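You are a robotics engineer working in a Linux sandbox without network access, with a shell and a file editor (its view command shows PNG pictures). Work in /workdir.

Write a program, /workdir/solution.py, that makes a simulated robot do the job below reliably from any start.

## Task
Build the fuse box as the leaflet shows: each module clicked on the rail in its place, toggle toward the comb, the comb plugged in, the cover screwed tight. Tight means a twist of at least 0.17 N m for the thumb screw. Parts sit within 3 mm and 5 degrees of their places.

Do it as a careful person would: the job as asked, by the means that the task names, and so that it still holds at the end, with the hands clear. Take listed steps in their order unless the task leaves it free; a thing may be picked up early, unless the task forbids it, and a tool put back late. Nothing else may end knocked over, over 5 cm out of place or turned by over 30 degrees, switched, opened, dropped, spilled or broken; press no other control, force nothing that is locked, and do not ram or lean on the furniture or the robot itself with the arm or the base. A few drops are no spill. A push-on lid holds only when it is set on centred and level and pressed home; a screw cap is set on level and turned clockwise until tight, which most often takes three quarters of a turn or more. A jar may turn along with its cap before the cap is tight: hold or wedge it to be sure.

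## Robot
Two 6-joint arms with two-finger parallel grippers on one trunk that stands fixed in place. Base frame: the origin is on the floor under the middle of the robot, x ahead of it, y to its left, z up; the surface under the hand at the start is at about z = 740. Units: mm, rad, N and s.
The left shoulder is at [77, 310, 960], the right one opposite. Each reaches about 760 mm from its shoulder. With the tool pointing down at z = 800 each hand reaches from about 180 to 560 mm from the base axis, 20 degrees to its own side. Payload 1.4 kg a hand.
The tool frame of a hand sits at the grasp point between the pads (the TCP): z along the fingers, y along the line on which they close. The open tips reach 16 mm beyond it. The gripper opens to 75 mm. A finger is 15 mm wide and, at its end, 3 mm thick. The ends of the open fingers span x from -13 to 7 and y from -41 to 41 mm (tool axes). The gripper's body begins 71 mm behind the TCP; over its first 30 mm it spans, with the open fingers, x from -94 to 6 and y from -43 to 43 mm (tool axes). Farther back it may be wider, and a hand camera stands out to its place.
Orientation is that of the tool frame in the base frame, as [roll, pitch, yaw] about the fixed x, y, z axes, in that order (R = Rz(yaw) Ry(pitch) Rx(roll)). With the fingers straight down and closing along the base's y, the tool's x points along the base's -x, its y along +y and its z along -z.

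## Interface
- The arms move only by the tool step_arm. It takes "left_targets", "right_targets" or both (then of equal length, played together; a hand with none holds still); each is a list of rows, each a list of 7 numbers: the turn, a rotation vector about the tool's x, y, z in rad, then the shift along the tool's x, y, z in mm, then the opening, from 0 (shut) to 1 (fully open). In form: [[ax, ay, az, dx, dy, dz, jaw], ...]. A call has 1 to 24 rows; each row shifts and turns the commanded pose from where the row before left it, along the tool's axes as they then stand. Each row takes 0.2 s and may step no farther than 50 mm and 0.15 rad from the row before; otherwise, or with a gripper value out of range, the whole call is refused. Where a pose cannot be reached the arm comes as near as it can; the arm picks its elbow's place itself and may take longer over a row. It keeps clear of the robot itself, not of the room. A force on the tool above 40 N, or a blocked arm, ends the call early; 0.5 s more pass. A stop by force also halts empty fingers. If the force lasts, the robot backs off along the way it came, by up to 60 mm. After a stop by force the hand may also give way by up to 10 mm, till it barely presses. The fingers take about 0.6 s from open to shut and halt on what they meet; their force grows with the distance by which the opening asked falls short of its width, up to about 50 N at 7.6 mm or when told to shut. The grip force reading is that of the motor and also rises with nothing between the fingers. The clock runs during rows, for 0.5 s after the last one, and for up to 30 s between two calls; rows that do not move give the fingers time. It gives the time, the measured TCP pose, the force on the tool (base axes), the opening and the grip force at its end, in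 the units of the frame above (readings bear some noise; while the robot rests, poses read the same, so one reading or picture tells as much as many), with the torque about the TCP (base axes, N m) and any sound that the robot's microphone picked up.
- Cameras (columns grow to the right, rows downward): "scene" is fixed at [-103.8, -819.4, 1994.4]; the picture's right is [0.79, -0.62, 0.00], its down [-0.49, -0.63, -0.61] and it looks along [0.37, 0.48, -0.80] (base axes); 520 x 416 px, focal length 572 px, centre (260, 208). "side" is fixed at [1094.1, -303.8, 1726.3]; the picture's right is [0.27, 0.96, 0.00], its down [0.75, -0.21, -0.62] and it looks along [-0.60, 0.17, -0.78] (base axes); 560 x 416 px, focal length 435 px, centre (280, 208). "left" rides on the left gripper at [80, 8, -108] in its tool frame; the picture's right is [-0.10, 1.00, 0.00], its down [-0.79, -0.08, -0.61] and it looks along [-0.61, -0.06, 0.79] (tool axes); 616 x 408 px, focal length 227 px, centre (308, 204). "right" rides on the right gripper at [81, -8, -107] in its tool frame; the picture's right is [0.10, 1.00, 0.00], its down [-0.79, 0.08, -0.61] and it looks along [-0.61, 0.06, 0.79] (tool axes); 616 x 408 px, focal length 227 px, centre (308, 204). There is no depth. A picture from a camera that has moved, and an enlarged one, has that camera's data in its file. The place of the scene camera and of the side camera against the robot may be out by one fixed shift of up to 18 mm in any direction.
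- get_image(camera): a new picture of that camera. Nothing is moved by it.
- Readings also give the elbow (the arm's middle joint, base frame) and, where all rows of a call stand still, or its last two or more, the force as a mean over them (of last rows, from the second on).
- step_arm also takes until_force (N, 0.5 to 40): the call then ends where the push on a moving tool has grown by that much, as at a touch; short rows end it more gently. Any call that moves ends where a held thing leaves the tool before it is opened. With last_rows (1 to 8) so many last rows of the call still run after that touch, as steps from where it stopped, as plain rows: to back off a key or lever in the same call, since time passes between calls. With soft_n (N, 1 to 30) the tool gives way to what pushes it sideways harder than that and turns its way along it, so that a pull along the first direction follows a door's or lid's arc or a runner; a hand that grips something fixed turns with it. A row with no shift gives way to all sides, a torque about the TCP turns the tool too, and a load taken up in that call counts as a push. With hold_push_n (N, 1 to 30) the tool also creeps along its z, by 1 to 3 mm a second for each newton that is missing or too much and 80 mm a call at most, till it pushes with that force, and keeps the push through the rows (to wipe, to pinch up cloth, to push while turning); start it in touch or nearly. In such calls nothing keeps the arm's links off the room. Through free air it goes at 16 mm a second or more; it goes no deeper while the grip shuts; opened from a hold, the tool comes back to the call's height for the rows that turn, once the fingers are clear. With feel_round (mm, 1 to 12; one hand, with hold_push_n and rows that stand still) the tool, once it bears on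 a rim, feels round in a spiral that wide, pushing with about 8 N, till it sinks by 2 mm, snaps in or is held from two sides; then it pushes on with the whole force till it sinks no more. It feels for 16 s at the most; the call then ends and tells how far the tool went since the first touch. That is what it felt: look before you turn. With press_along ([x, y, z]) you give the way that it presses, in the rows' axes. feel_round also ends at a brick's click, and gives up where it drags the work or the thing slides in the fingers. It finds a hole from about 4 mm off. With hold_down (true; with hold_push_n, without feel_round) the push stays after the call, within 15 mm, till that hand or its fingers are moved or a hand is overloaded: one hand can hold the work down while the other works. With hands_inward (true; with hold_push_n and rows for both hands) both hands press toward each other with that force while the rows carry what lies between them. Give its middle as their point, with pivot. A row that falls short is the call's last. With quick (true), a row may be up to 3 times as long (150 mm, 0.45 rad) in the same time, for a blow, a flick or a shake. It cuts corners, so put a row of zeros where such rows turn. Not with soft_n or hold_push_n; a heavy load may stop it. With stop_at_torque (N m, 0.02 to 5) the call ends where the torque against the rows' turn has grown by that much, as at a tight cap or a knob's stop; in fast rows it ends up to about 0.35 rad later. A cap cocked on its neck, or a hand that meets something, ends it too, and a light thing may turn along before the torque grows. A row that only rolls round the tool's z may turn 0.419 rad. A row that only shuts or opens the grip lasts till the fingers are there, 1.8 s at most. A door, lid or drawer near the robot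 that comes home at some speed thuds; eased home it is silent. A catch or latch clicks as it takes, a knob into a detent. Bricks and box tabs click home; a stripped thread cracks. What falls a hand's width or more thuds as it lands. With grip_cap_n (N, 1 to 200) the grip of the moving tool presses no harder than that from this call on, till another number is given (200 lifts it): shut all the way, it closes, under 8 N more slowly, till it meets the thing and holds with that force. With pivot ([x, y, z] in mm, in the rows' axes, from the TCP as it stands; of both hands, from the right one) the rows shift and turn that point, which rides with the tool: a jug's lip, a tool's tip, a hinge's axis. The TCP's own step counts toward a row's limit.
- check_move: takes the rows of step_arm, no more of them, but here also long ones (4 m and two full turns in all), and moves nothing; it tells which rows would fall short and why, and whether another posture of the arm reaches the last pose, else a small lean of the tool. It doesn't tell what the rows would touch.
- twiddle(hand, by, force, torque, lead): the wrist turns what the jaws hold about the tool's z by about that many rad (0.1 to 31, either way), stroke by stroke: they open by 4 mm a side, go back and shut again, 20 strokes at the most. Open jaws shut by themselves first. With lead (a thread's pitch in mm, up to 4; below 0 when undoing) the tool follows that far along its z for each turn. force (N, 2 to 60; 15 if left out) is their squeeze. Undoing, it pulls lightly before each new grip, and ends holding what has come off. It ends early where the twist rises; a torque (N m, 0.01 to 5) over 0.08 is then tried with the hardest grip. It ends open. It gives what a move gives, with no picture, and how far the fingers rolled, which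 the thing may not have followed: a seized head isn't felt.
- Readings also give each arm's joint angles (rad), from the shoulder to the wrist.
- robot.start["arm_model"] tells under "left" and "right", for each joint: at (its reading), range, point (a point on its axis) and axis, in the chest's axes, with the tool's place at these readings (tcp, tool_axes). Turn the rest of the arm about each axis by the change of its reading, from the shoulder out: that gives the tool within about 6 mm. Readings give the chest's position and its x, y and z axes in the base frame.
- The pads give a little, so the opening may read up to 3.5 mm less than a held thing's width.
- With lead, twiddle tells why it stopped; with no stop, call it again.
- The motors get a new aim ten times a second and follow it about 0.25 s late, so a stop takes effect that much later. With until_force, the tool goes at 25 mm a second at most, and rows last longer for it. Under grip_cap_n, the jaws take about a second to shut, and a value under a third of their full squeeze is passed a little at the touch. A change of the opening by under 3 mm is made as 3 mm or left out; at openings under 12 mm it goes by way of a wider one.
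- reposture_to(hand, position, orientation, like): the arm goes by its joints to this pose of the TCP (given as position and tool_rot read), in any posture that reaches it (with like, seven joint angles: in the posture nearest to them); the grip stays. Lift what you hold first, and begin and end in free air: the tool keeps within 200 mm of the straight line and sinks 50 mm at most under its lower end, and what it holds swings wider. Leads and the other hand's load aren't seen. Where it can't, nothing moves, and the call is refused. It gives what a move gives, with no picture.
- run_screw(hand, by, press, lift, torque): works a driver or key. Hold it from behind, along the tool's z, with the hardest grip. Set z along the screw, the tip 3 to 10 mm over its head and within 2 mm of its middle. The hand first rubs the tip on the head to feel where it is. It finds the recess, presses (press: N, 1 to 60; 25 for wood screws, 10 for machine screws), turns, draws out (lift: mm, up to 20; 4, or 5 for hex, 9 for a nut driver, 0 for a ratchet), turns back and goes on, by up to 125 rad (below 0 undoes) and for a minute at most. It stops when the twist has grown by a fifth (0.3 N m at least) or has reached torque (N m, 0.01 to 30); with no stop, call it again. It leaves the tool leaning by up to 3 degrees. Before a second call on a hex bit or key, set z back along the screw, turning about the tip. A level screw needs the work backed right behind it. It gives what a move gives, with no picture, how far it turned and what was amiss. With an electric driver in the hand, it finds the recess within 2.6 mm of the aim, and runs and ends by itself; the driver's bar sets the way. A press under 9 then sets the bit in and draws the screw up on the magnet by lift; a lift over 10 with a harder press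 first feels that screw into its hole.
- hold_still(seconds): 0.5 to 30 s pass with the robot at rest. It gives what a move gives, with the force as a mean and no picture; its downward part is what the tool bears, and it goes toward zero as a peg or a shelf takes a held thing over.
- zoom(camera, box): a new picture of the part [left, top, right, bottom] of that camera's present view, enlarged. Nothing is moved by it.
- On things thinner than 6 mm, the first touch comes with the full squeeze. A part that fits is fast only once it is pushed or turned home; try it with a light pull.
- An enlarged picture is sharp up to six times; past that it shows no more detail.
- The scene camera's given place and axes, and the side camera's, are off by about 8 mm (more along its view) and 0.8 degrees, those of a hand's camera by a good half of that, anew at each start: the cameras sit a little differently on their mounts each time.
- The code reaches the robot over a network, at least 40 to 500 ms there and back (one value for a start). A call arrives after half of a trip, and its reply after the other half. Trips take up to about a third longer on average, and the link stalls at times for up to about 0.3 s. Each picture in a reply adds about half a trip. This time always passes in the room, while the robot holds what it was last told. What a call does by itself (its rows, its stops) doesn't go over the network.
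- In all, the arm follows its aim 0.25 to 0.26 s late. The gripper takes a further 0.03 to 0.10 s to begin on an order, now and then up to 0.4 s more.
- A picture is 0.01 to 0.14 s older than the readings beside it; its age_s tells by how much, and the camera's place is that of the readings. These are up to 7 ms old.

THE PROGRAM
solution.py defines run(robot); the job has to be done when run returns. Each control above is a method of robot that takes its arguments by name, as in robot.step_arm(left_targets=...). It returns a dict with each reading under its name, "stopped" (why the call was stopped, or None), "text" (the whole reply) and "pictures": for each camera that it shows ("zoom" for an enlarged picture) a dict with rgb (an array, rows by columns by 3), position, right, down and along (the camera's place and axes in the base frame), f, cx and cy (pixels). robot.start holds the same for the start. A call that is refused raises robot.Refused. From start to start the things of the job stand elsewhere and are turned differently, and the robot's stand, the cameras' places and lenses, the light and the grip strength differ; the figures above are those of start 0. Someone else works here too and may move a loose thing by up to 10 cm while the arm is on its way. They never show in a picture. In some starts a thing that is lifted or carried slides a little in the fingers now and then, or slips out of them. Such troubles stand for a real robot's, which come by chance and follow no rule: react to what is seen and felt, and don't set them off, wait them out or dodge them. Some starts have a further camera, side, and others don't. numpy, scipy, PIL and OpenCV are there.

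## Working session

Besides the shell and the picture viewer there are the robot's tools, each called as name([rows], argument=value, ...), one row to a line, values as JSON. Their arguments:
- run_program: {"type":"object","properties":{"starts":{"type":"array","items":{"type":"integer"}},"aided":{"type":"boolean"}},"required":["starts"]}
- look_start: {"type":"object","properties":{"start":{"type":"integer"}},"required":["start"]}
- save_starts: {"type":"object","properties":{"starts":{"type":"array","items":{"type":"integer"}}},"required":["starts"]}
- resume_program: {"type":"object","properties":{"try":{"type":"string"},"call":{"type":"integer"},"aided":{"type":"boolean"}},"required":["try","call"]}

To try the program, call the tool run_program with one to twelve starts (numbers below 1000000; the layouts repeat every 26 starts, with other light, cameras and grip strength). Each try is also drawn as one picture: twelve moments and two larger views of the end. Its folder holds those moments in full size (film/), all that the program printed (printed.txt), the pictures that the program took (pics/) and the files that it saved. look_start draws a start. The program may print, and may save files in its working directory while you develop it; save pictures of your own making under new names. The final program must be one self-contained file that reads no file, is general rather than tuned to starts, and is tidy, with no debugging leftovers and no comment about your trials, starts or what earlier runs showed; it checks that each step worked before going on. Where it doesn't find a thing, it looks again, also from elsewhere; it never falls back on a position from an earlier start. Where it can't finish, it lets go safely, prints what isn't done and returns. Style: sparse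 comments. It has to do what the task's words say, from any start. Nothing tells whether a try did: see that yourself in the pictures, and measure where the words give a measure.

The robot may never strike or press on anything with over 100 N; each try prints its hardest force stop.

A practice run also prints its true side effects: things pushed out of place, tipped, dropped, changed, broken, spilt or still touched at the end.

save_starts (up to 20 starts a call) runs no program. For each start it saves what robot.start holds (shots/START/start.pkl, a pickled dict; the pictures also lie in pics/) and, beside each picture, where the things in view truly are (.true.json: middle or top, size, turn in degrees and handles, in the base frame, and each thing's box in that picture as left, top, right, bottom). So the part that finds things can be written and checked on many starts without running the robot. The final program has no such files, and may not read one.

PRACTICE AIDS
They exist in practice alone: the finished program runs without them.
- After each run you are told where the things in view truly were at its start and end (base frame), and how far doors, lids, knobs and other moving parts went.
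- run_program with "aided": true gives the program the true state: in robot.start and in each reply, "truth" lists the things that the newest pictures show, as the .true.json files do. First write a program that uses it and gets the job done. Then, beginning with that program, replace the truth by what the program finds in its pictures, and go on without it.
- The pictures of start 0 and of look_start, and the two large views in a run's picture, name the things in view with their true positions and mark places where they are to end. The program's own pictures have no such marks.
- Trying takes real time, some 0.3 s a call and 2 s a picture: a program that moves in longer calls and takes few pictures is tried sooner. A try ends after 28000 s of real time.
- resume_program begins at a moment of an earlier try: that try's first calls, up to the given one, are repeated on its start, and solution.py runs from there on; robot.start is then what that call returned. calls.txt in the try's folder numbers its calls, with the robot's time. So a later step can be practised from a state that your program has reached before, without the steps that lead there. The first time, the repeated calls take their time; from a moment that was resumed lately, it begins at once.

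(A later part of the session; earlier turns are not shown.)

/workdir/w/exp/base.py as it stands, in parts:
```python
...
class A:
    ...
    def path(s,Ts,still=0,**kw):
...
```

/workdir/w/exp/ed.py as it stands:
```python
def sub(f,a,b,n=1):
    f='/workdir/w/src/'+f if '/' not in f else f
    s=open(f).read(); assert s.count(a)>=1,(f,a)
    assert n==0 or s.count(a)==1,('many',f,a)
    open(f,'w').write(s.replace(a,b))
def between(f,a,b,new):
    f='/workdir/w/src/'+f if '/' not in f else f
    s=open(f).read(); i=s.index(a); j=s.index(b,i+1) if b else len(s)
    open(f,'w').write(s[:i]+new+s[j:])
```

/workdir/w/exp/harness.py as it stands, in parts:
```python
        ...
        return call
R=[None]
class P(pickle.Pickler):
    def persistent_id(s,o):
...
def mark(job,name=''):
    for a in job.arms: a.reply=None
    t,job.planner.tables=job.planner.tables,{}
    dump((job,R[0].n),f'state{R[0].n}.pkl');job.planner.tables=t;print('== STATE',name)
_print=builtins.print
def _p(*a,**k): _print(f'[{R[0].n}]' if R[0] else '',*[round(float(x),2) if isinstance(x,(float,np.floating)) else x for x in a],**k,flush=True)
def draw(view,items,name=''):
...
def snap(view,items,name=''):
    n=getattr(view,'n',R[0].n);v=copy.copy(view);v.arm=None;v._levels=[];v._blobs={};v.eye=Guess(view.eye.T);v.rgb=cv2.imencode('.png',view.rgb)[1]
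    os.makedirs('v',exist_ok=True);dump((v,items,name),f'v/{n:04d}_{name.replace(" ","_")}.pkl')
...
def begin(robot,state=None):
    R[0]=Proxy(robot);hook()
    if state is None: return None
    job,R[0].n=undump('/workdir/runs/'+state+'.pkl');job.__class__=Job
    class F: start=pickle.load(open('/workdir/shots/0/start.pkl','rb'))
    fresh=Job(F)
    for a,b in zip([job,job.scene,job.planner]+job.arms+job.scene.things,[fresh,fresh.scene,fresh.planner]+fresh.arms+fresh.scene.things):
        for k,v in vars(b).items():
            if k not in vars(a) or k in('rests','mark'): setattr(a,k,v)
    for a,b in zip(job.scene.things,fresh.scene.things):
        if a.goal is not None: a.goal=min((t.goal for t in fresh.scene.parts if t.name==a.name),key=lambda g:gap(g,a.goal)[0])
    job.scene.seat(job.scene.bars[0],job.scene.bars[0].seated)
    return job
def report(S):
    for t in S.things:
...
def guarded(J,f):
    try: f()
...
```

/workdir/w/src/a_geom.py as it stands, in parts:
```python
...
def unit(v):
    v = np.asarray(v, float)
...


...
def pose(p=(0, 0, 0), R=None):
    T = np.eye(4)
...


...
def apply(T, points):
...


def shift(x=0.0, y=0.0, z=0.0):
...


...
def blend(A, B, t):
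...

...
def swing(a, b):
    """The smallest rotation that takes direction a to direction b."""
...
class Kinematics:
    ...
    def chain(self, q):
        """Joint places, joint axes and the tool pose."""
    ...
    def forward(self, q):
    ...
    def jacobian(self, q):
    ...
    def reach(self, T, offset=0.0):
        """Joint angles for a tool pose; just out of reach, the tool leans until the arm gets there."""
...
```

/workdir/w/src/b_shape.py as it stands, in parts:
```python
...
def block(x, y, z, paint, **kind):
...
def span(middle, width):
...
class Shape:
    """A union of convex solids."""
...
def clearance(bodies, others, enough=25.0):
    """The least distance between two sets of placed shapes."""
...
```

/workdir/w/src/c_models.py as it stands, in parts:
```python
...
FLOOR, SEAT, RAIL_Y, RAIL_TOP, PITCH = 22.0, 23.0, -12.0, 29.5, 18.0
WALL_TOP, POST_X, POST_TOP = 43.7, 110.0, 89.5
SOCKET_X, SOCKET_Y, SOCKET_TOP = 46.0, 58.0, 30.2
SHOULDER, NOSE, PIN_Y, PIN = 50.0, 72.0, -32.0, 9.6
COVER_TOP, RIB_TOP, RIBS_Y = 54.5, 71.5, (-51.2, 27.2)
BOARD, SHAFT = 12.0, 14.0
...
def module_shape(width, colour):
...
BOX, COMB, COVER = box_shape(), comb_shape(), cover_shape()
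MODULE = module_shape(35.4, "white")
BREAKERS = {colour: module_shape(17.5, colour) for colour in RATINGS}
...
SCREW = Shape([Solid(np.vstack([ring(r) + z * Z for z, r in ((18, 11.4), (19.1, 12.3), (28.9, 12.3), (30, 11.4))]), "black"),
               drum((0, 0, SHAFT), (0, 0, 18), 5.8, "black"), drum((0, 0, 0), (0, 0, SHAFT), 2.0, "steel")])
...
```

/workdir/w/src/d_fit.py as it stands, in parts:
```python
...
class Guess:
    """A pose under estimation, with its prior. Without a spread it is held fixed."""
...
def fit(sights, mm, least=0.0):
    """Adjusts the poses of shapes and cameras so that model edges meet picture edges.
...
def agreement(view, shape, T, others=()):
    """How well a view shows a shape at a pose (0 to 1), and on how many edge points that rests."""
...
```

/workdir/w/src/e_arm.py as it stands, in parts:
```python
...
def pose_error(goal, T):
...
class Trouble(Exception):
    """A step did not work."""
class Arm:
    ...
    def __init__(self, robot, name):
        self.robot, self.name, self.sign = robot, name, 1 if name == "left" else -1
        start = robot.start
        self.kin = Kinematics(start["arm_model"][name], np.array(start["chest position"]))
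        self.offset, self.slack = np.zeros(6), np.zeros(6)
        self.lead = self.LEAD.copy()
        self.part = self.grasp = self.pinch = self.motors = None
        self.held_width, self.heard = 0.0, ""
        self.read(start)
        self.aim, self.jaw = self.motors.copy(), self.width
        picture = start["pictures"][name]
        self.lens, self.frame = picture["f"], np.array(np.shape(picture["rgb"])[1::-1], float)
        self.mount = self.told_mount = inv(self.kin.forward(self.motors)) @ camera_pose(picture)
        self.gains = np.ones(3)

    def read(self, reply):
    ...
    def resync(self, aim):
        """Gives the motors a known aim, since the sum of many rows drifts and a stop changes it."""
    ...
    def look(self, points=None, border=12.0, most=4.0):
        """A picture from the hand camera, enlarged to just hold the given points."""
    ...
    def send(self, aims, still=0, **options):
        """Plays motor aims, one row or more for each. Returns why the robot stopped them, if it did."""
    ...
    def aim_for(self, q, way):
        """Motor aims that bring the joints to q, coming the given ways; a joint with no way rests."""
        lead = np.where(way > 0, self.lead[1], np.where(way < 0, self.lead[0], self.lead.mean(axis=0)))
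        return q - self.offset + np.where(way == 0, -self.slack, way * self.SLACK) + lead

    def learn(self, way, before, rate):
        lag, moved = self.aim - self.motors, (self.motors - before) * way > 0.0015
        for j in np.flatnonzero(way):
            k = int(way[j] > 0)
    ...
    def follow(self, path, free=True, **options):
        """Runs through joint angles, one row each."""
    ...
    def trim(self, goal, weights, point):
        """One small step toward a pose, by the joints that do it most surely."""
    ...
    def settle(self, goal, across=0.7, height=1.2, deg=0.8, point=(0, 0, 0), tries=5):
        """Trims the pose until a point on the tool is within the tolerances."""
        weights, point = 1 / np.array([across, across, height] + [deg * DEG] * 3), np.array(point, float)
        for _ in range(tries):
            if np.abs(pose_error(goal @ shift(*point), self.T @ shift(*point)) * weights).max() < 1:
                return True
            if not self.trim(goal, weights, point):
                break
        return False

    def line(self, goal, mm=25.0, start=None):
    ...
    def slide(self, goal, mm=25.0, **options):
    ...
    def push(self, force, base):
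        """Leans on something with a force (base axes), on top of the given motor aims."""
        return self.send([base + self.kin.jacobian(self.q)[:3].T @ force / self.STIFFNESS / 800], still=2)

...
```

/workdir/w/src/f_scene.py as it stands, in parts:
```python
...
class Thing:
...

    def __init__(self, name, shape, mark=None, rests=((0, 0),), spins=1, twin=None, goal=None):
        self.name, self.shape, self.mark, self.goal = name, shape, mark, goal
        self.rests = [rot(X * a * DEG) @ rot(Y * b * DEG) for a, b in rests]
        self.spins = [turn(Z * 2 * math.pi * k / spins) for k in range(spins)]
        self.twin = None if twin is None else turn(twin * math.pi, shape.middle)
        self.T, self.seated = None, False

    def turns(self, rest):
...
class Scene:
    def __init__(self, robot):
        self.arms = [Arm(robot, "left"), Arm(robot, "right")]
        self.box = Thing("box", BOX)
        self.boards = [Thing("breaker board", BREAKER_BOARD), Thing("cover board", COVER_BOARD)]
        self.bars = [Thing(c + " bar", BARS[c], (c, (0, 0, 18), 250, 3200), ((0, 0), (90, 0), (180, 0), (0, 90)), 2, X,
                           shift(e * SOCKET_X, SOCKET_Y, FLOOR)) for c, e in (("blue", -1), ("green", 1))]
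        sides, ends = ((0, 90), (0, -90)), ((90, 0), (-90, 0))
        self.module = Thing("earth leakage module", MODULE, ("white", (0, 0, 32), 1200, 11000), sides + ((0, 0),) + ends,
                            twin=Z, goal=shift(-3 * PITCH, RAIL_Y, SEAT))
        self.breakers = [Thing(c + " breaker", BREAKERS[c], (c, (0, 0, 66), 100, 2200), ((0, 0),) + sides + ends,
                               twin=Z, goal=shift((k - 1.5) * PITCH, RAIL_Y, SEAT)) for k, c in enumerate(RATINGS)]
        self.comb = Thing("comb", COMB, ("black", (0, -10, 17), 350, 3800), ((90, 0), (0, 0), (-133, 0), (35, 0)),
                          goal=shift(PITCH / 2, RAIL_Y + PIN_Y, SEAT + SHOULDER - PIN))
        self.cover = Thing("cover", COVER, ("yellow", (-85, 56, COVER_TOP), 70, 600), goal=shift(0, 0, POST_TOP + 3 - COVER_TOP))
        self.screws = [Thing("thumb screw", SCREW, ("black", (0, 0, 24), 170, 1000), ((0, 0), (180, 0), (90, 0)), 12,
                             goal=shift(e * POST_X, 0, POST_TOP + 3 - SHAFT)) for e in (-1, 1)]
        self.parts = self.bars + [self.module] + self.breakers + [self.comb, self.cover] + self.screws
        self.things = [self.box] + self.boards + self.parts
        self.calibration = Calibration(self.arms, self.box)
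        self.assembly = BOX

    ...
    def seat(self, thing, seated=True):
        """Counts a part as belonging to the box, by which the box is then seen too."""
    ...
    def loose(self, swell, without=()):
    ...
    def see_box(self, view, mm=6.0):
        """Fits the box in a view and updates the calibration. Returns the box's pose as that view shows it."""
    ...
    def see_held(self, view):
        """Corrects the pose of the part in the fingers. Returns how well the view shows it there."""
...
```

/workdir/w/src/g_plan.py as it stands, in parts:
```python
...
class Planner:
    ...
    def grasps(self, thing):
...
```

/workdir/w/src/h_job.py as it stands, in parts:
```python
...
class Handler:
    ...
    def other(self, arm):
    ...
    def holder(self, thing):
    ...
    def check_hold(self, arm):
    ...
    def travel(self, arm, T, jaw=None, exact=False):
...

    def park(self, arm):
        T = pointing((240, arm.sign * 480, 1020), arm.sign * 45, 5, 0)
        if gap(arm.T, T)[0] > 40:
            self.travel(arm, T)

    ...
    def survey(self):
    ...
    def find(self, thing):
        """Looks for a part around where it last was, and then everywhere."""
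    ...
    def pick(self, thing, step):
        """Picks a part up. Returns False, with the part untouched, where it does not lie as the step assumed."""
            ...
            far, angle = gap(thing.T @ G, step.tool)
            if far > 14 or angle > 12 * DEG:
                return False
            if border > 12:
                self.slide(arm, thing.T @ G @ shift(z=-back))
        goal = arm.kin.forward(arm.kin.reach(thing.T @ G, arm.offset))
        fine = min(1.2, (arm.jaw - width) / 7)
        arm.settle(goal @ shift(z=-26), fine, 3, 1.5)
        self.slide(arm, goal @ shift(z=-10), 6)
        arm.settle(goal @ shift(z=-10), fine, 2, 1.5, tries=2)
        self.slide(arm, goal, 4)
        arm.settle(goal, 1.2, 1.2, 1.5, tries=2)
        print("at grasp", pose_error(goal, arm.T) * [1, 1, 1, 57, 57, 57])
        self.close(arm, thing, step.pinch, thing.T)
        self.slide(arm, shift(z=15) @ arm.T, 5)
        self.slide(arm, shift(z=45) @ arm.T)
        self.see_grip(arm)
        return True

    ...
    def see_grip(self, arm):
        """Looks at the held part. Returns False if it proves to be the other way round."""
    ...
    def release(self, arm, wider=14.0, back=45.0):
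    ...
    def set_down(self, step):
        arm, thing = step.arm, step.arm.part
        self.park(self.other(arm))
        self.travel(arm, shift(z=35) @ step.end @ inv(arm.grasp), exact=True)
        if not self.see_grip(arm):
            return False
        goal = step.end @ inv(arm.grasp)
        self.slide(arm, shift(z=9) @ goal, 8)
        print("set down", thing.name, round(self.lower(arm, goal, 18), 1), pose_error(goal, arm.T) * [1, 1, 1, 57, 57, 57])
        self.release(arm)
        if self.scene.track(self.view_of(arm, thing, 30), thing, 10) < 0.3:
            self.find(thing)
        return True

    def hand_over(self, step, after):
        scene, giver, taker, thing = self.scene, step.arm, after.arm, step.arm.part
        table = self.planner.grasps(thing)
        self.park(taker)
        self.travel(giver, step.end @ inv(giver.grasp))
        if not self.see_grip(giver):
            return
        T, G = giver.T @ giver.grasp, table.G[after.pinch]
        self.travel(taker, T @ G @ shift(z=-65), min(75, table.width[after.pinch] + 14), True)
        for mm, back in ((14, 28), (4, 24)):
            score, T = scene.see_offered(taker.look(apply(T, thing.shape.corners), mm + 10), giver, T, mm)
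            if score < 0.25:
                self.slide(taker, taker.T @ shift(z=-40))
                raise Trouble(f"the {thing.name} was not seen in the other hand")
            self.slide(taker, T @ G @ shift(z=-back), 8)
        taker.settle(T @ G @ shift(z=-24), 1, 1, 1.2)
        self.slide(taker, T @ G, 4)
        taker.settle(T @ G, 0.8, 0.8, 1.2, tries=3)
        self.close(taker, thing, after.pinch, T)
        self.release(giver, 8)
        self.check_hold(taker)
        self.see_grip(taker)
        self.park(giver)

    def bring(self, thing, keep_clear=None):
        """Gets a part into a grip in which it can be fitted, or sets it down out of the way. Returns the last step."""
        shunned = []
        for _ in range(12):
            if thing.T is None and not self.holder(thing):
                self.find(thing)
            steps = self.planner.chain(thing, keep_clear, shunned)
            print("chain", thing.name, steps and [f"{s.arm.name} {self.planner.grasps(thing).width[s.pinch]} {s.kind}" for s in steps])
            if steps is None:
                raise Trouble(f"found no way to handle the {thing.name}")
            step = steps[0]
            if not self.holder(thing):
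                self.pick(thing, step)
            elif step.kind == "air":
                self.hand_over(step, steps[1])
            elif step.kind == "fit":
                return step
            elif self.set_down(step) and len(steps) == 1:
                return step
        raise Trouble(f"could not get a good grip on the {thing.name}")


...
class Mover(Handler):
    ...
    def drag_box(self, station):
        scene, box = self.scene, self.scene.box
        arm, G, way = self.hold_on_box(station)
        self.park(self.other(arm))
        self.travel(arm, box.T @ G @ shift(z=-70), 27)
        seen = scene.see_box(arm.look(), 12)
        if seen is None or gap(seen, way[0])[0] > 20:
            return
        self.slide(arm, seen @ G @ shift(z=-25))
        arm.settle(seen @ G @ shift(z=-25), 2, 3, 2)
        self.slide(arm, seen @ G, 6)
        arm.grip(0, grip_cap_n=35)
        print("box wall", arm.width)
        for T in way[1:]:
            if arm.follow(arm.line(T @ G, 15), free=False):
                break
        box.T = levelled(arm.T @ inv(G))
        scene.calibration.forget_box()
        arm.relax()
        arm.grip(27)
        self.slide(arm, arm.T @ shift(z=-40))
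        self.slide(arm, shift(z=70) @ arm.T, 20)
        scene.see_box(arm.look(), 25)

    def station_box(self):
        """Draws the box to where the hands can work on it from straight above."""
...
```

```bash
cd /workdir/w/exp; python - <<'E'
from ed import *
# ---- arm: load feed-forward, bounded trims
sub('e_arm.py','self.held_width, self.heard = 0.0, ""','self.held_width, self.load, self.heard = 0.0, 0.0, ""')
sub('e_arm.py','''        return q - self.offset + np.where(way == 0, -self.slack, way * self.SLACK) + lead

    def learn(self, way, before, rate):
        lag, moved = self.aim - self.motors, (self.motors - before) * way > 0.0015
''','''        return q - self.offset + np.where(way == 0, -self.slack, way * self.SLACK) + lead + self.bearing(q)

    def strain(self, q, force):
        """How far the motor aims must lead for the tool to give a force."""
        return self.kin.jacobian(q)[:3].T @ force / self.STIFFNESS / 800

    def bearing(self, q):
        return self.strain(q, self.part.weight * Z) if self.part else 0.0

    def learn(self, way, before, rate):
        lag, moved = self.aim - self.motors - self.bearing(self.q), (self.motors - before) * way > 0.0015
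''')
sub('e_arm.py','self.held_width, self.load, self.heard = 0.0, 0.0, ""','self.held_width, self.heard = 0.0, ""')
sub('e_arm.py','self.send([base + self.kin.jacobian(self.q)[:3].T @ force / self.STIFFNESS / 800], still=2)','self.send([base + self.strain(self.q, force)], still=2)')
sub('e_arm.py','''            if not self.trim(goal, weights, point):''','''            if gap(goal, self.T)[0] > 16 or not self.trim(goal, weights, point):''')
sub('f_scene.py','''    def __init__(self, name, shape, mark=None, rests=((0, 0),), spins=1, twin=None, goal=None):
        self.name, self.shape, self.mark, self.goal = name, shape, mark, goal
''','''    def __init__(self, name, shape, mark=None, rests=((0, 0),), spins=1, twin=None, goal=None, weight=0.0):
        self.name, self.shape, self.mark, self.goal, self.weight = name, shape, mark, goal, weight
''')
sub('f_scene.py','goal=shift(-3 * PITCH, RAIL_Y, SEAT))','goal=shift(-3 * PITCH, RAIL_Y, SEAT), weight=1.5)')
sub('f_scene.py','goal=shift((k - 1.5) * PITCH, RAIL_Y, SEAT))','goal=shift((k - 1.5) * PITCH, RAIL_Y, SEAT), weight=0.8)')
sub('f_scene.py','''70, 600), goal=shift(0, 0, POST_TOP + 3 - COVER_TOP))''','''70, 600),
                           goal=shift(0, 0, POST_TOP + 3 - COVER_TOP), weight=2.0)''')
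# ---- handler
sub('h_job.py','''    def park(self, arm):''','''    def creep(self, arm, T, mm=5.0):
        """A straight move close to things, in legs too short for the hand to press hard on one."""
        start = arm.T
        legs = math.ceil(gap(start, T)[0] / 17 + 1e-6)
        for k in range(1, legs + 1):
            leg = blend(start, T, k / legs)
            self.slide(arm, leg, mm)
            if gap(arm.T, arm.kin.forward(arm.kin.reach(leg, arm.offset)))[0] > 8:
                print("blocked", pose_error(leg, arm.T)[:3], arm.force)
                arm.slide(shift(*12 * unit(start[:3, 3] - T[:3, 3])) @ arm.T, mm)
                raise Trouble("something was in the way")

    def park(self, arm):''')
sub('h_job.py','''        self.slide(arm, goal @ shift(z=-10), 6)''','''        self.creep(arm, goal @ shift(z=-10), 6)''')
sub('h_job.py','''        self.slide(arm, goal, 4)
        arm.settle(goal, 1.2''','''        self.creep(arm, goal, 4)
        arm.settle(goal, 1.2''')
sub('h_job.py','self.slide(arm, shift(z=9) @ goal, 8)','self.creep(arm, shift(z=9) @ goal, 8)')
sub('h_job.py','self.slide(taker, T @ G, 4)','self.creep(taker, T @ G, 4)')
sub('h_job.py','self.slide(arm, seen @ G, 6)','self.creep(arm, seen @ G, 6)')
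between('h_job.py','    def bring','\n\n# -----','''    def unblock(self, thing):
        """Moves away a part that leaves no room to take hold of another."""
        near = [(clearance([(t.shape, t.T)], [(thing.shape, thing.T)], 130), k, t) for k, t in enumerate(self.scene.parts)
                if t is not thing and t.T is not None and not t.seated]
        near = [t for room, _, t in sorted(near) if room < 130]
        zone = [(Shape([block(110, 110, (-60, 200), "any")]), pose(thing.middle), 0)]
        for blockers in [[t] for t in near[:4]] + [near[:k] for k in range(2, len(near) + 1)]:
            if self.planner.chain(thing, None, (), blockers):
                for blocker in blockers:
                    if self.planner.chain(blocker, zone):
                        return self.bring(blocker, zone)
        raise Trouble(f"found no way to handle the {thing.name}")

    def bring(self, thing, keep_clear=None):
        """Gets a part into a grip in which it can be fitted, or sets it down out of the way. Returns the last step."""
        for _ in range(12):
            if thing.T is None and not self.holder(thing):
                self.find(thing)
            steps = self.planner.chain(thing, keep_clear, thing.shunned)
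            print("chain", thing.name, steps and [f"{s.arm.name} {self.planner.grasps(thing).width[s.pinch]} {s.kind}" for s in steps])
            if steps is None and self.holder(thing):
                raise Trouble(f"found no way to go on with the {thing.name}")
            if steps is None:
                self.unblock(thing)
                continue
            step = steps[0]
            if not self.holder(thing):
                thing.shunned.append((step.arm, step.pinch))
                self.pick(thing, step)
                thing.shunned.pop()
            elif step.kind == "air":
                self.hand_over(step, steps[1])
            elif step.kind == "fit":
                return step
            elif self.set_down(step) and len(steps) == 1:
                return step
        raise Trouble(f"could not get a good grip on the {thing.name}")
''')
sub('f_scene.py','        self.T, self.seated = None, False\n','        self.T, self.seated, self.shunned = None, False, []\n')
E
cat > /workdir/w/src/i_build.py <<'E'
from h_job import *

# ---------------------------------------------------------------- the job

class Job(Mover):
    PUSHES = (8, 13, 18, 22, 26, 30)

    def sight(self, arm):
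        """Looks at the held part and its place. Returns the tool pose that would put it there."""
        scene, thing = self.scene, arm.part
        wide = arm.look()
        B = scene.see_box(wide)
        if B is None:
            raise Trouble("the box was not seen")
        shown = thing.shape.corners if thing is not scene.cover else WINDOW
        view = arm.look(np.vstack([apply(T, shown) for T in (B @ thing.goal, arm.T @ arm.grasp)]), 14,
                        1.8 if thing.shape is SCREW else 3.0)
        scene.see_held(view)
        seen = Guess(scene.box.T, 2.0, 0.3, apply(thing.goal, thing.shape.middle))
        seen.T = B
        fit([(v, scene.assembly, seen, scene.loose(1.0)) for v in (wide, view)], 2)
        snap(view, [(scene.assembly, seen.T, scene.loose(1.0))], "sight")
        goal = seen.T @ thing.goal
        if thing.shape is SCREW:
            held = arm.T @ arm.grasp
            goal[:3, :3] = swing(held[:3, 2], goal[:3, 2]) @ held[:3, :3]
        return min((goal @ S @ inv(arm.grasp) for S in thing.spins), key=lambda T: gap(T, arm.T)[1])

    @staticmethod
    def miss(arm, goal):
        """Where the held part is against its place: shift and turn in base axes."""
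        return pose_error(arm.T @ arm.grasp, goal @ arm.grasp)

    def align(self, arm, goal, height, aside=0.0, tolerance=0.6):
        """Brings the held part to a height over its place, by sight. Returns the tool pose that puts it there."""
        lift = shift(z=height) @ shift(*aside * self.scene.box.T[:3, 0])
        deg = min(0.6, 50 / arm.part.shape.radius) if arm.part.shape is not SCREW else 1.5
        for _ in range(4):
            arm.settle(lift @ goal, tolerance, 1.0, deg, arm.grasp[:3, 3], tries=4)
            self.check_hold(arm)
            goal = self.sight(arm)
            miss = self.miss(arm, lift @ goal)
            print("aligned", height, miss * [1, 1, 1, 57, 57, 57])
            if np.abs(miss[:2]).max() < 1.6 * tolerance and miss[2] > -3 and np.abs(miss[3:]).max() < 1.7 * deg * DEG:
                break
        if np.abs(miss[:3]).max() > 4.5:
            raise Trouble(f"the {arm.part.name} could not be lined up with its place")
        return goal

    def approach(self, step, height, aside=0.0):
        arm = step.arm
        self.park(self.other(arm))
        self.travel(arm, shift(z=height + 30) @ step.end @ inv(arm.grasp), exact=True)
        if not self.see_grip(arm):
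            raise Trouble(f"the {arm.part.name} is held the wrong way round")
        goal = self.sight(arm)
        above = shift(z=height + 1) @ shift(*aside * self.scene.box.T[:3, 0]) @ goal
        if np.linalg.norm((above - arm.T)[:2, 3]) > 30:
            raise Trouble("the box has been moved")
        if gap(shift(z=29) @ above, arm.T)[0] > 7:
            self.slide(arm, shift(z=29) @ above, 8)
        self.creep(arm, above, 8)
        return goal

    def feed(self, arm, goal, rim, bottom=-3.0):
        """Lowers the held part in short steps until it is borne. Returns its height over its place."""
        wanted = self.miss(arm, goal)[2]
        while wanted > bottom:
            wanted -= 2.5
            arm.follow(arm.line(shift(z=wanted) @ goal, 3), free=wanted > rim)
            self.check_hold(arm)
            print("  feed", wanted, self.miss(arm, goal) * [1, 1, 1, 57, 57, 57], arm.force)
            if self.miss(arm, goal)[2] > wanted + 5:
                break
        return self.miss(arm, goal)[2]

    def press(self, arm, goal, forces):
        """Pushes down ever harder until something clicks. Returns whether it did."""
        base, arm.heard = arm.aim, ""
        for force in forces:
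            stop = arm.push(-force * Z, base)
            print("  press", force, self.miss(arm, goal) * [1, 1, 1, 57, 57, 57], arm.force)
            if stop or arm.heard:
                break
        if not stop:
            arm.send([base])
        return bool(arm.heard)

    def wiggle(self, arm, goal, depth, ways):
        """Moves a part that rests on a rim to and fro under a light push, until it sinks in."""
        level = self.miss(arm, goal)[2] - 7
        for mm, way in itertools.product((0.8, 1.6), ways):
            arm.follow(arm.line(shift(*mm * self.scene.box.T[:3, :3] @ way + level * Z) @ goal, 4), free=False)
            self.check_hold(arm)
            print("  wiggle", mm * way, self.miss(arm, goal) * [1, 1, 1, 57, 57, 57], arm.force)
            if self.miss(arm, goal)[2] < depth:
                return True
        return False

    def enter(self, arm, goal, rim, depth, ways=(Y, -Y, X, -X)):
        """Gets the held part past the rim of its place, down to a depth."""
        for _ in range(3):
            goal = self.align(arm, goal, rim + 3.5)
            if self.feed(arm, goal, rim) < depth or self.wiggle(arm, goal, depth, ways):
                return goal
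            self.press(arm, goal, (4, 8))
            goal = self.sight(arm)
            if self.miss(arm, goal)[2] < depth:
                return goal
            self.slide(arm, shift(z=rim + 4) @ goal, 3)
        raise Trouble(f"the {arm.part.name} would not go into its place")

    def inspect(self, arm, thing, mm=2.2):
        """Checks by sight that a part sits in its place, and counts it as fitted if so."""
        scene = self.scene
        scene.seat(thing, False)
        wide = arm.look()
        B = scene.see_box(wide)
        if B is None:
            raise Trouble("the box was not seen")
        others = scene.loose(1.0, [thing]) + [(scene.assembly, B, 0.0)]
        view = arm.look(apply(B @ thing.goal, thing.shape.corners), 25, 1.6 if thing.shape is SCREW else 3)
        found = []
        for T in (B @ thing.goal, thing.T):
            guess = Guess(T, 3, 2, thing.shape.middle)
            fit([(view, thing.shape, guess, others)], 4)
            found.append((agreement(view, thing.shape, guess.T, others)[0], guess.T))
        score, T = max(found, key=lambda f: f[0])
        off = min((pose_error(T @ shift(*thing.shape.middle), B @ thing.goal @ S @ shift(*thing.shape.middle)) for S in thing.spins),
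                  key=lambda e: np.linalg.norm(e[3:]))
        print("inspect", thing.name, score, off * [1, 1, 1, 57, 57, 57])
        snap(view, [(thing.shape, T, others)], "inspect")
        thing.T = T
        if score < 0.25 or np.linalg.norm(off[:3]) > mm or np.linalg.norm(off[3:5 if thing.shape is SCREW else 6]) > 4 * DEG:
            raise Trouble(f"the {thing.name} does not sit in its place")
        scene.seat(thing)

    def fit_bar(self, step):
        arm, thing, rim = step.arm, step.arm.part, SOCKET_TOP - FLOOR
        goal = self.enter(arm, self.approach(step, rim + 4), rim, 4)
        self.press(arm, goal, (5, 10))
        self.release(arm, 8)
        self.inspect(arm, thing, 2.8)

    def fit_module(self, step):
        """Comes down a little clear of the neighbour, closes up to it and clicks the module on the rail."""
        arm, thing, rim = step.arm, step.arm.part, RAIL_TOP - SEAT
        if thing is self.scene.module:
            goal = self.approach(step, 26, 2.5)
        else:
            goal = self.align(arm, self.approach(step, 82, 3.0), 82, 3.0, 1.0)
            self.creep(arm, shift(z=26) @ shift(*2.5 * self.scene.box.T[:3, 0]) @ goal, 6)
        goal = self.align(arm, goal, 25)
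        self.creep(arm, shift(z=rim + 5) @ goal, 3)
        for _ in range(3):
            goal = self.enter(arm, goal, rim, 4, (Y, -Y))
            if self.press(arm, goal, self.PUSHES):
                self.release(arm, 8)
                return self.inspect(arm, thing)
            self.slide(arm, shift(z=rim + 4) @ goal, 3)
        raise Trouble(f"the {thing.name} did not click on the rail")

    def fit_comb(self, step):
        arm, thing = step.arm, step.arm.part
        goal = self.enter(arm, self.approach(step, PIN + 5), PIN, PIN - 2.5)
        print("click", self.press(arm, goal, self.PUSHES))
        goal = self.sight(arm)
        print("comb at", self.miss(arm, goal) * [1, 1, 1, 57, 57, 57])
        self.release(arm, 8)
        self.inspect(arm, thing)

    def fit_cover(self, step):
        arm, thing, rim = step.arm, step.arm.part, 5.7
        goal = self.align(arm, self.approach(step, 50), 50, 0, 1.5)
        self.creep(arm, shift(z=19) @ goal, 6)
        goal = self.align(arm, goal, 18, 0, 1.0)
        goal = self.enter(arm, goal, rim, 3)
        self.release(arm, 8, 70)
        self.inspect(arm, thing)

    def fit_screw(self, step):
        arm, thing = step.arm, step.arm.part
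        goal = self.align(arm, self.approach(step, SHAFT + 4), SHAFT + 3.5)
        self.feed(arm, goal, SHAFT)
        print("screw at", self.miss(arm, self.sight(arm)) * [1, 1, 1, 57, 57, 57])
        return goal
E
cd /workdir/w/exp; python - <<'E'
from ed import *
sub('c_models.py','MODULE = module_shape(35.4, "white")','WINDOW = block(73, span(RAIL_Y, 47), (COVER_TOP - 3, COVER_TOP), "any").corners\nMODULE = module_shape(35.4, "white")')
sub('i_build.py','self.approach(step, 50), 50, 0, 1.5)','self.approach(step, 56), 56, 0, 1.5)')
sub('/workdir/w/exp/harness.py',"    return job\n","""    for a in job.arms:
        m=a.kin.forward(a.motors);a.read(robot.start);d=gap(m,a.kin.forward(a.motors));print('resume gap',a.name,d[0],a.width)
        if d[0]>3: a.resync(a.motors)
    return job
""")
sub('/workdir/w/exp/harness.py',"if k not in vars(a) or k in('rests','mark')","if k not in vars(a) or k in('rests','mark','weight')")
sub('/workdir/w/exp/harness.py',"job.planner.tables=t;print('== STATE',name)","job.planner.tables=t;print('== STATE',name,'t',R[0].t,'cpu',time.process_time(),'wall',time.time()-T0)")
sub('/workdir/w/exp/harness.py',"R=[None]\n","R=[None];T0=time.time()\n")
E
cat > /workdir/solution.py <<'E'
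import sys;sys.path[:0]=['/workdir/w/exp']
from harness import *
def run(robot):
    begin(robot);J=Job(R[0]);S=J.scene
    def f():
        J.survey();mark(J,'survey');J.station_box();mark(J,'station')
        if robot.start['left_position'][0]>0 and MODE(robot)=='cover':
            st=J.bring(S.cover);mark(J,'holding');J.fit_cover(st);mark(J,'cover')
            st=J.bring(S.screws[0]);mark(J,'holding');J.fit_screw(st);mark(J,'screw')
            return
        for th in S.bars:
            st=J.bring(th);J.fit_bar(st);mark(J,th.name)
        for th in [S.module]+S.breakers:
            st=J.bring(th);J.fit_module(st);mark(J,th.name)
        st=J.bring(S.comb);mark(J,'holding');J.fit_comb(st);mark(J,'comb')
        st=J.bring(S.cover);mark(J,'holding');J.fit_cover(st);mark(J,'cover')
    guarded(J,f)
def MODE(robot): return 'cover' if int(os.getcwd().split('start')[-1].strip('/')) in (2,6) else 'all'
E
cd /workdir; python -c "
import sys;sys.path[:0]=['/workdir/w/exp']
import harness"
```

```text
(no output)
```

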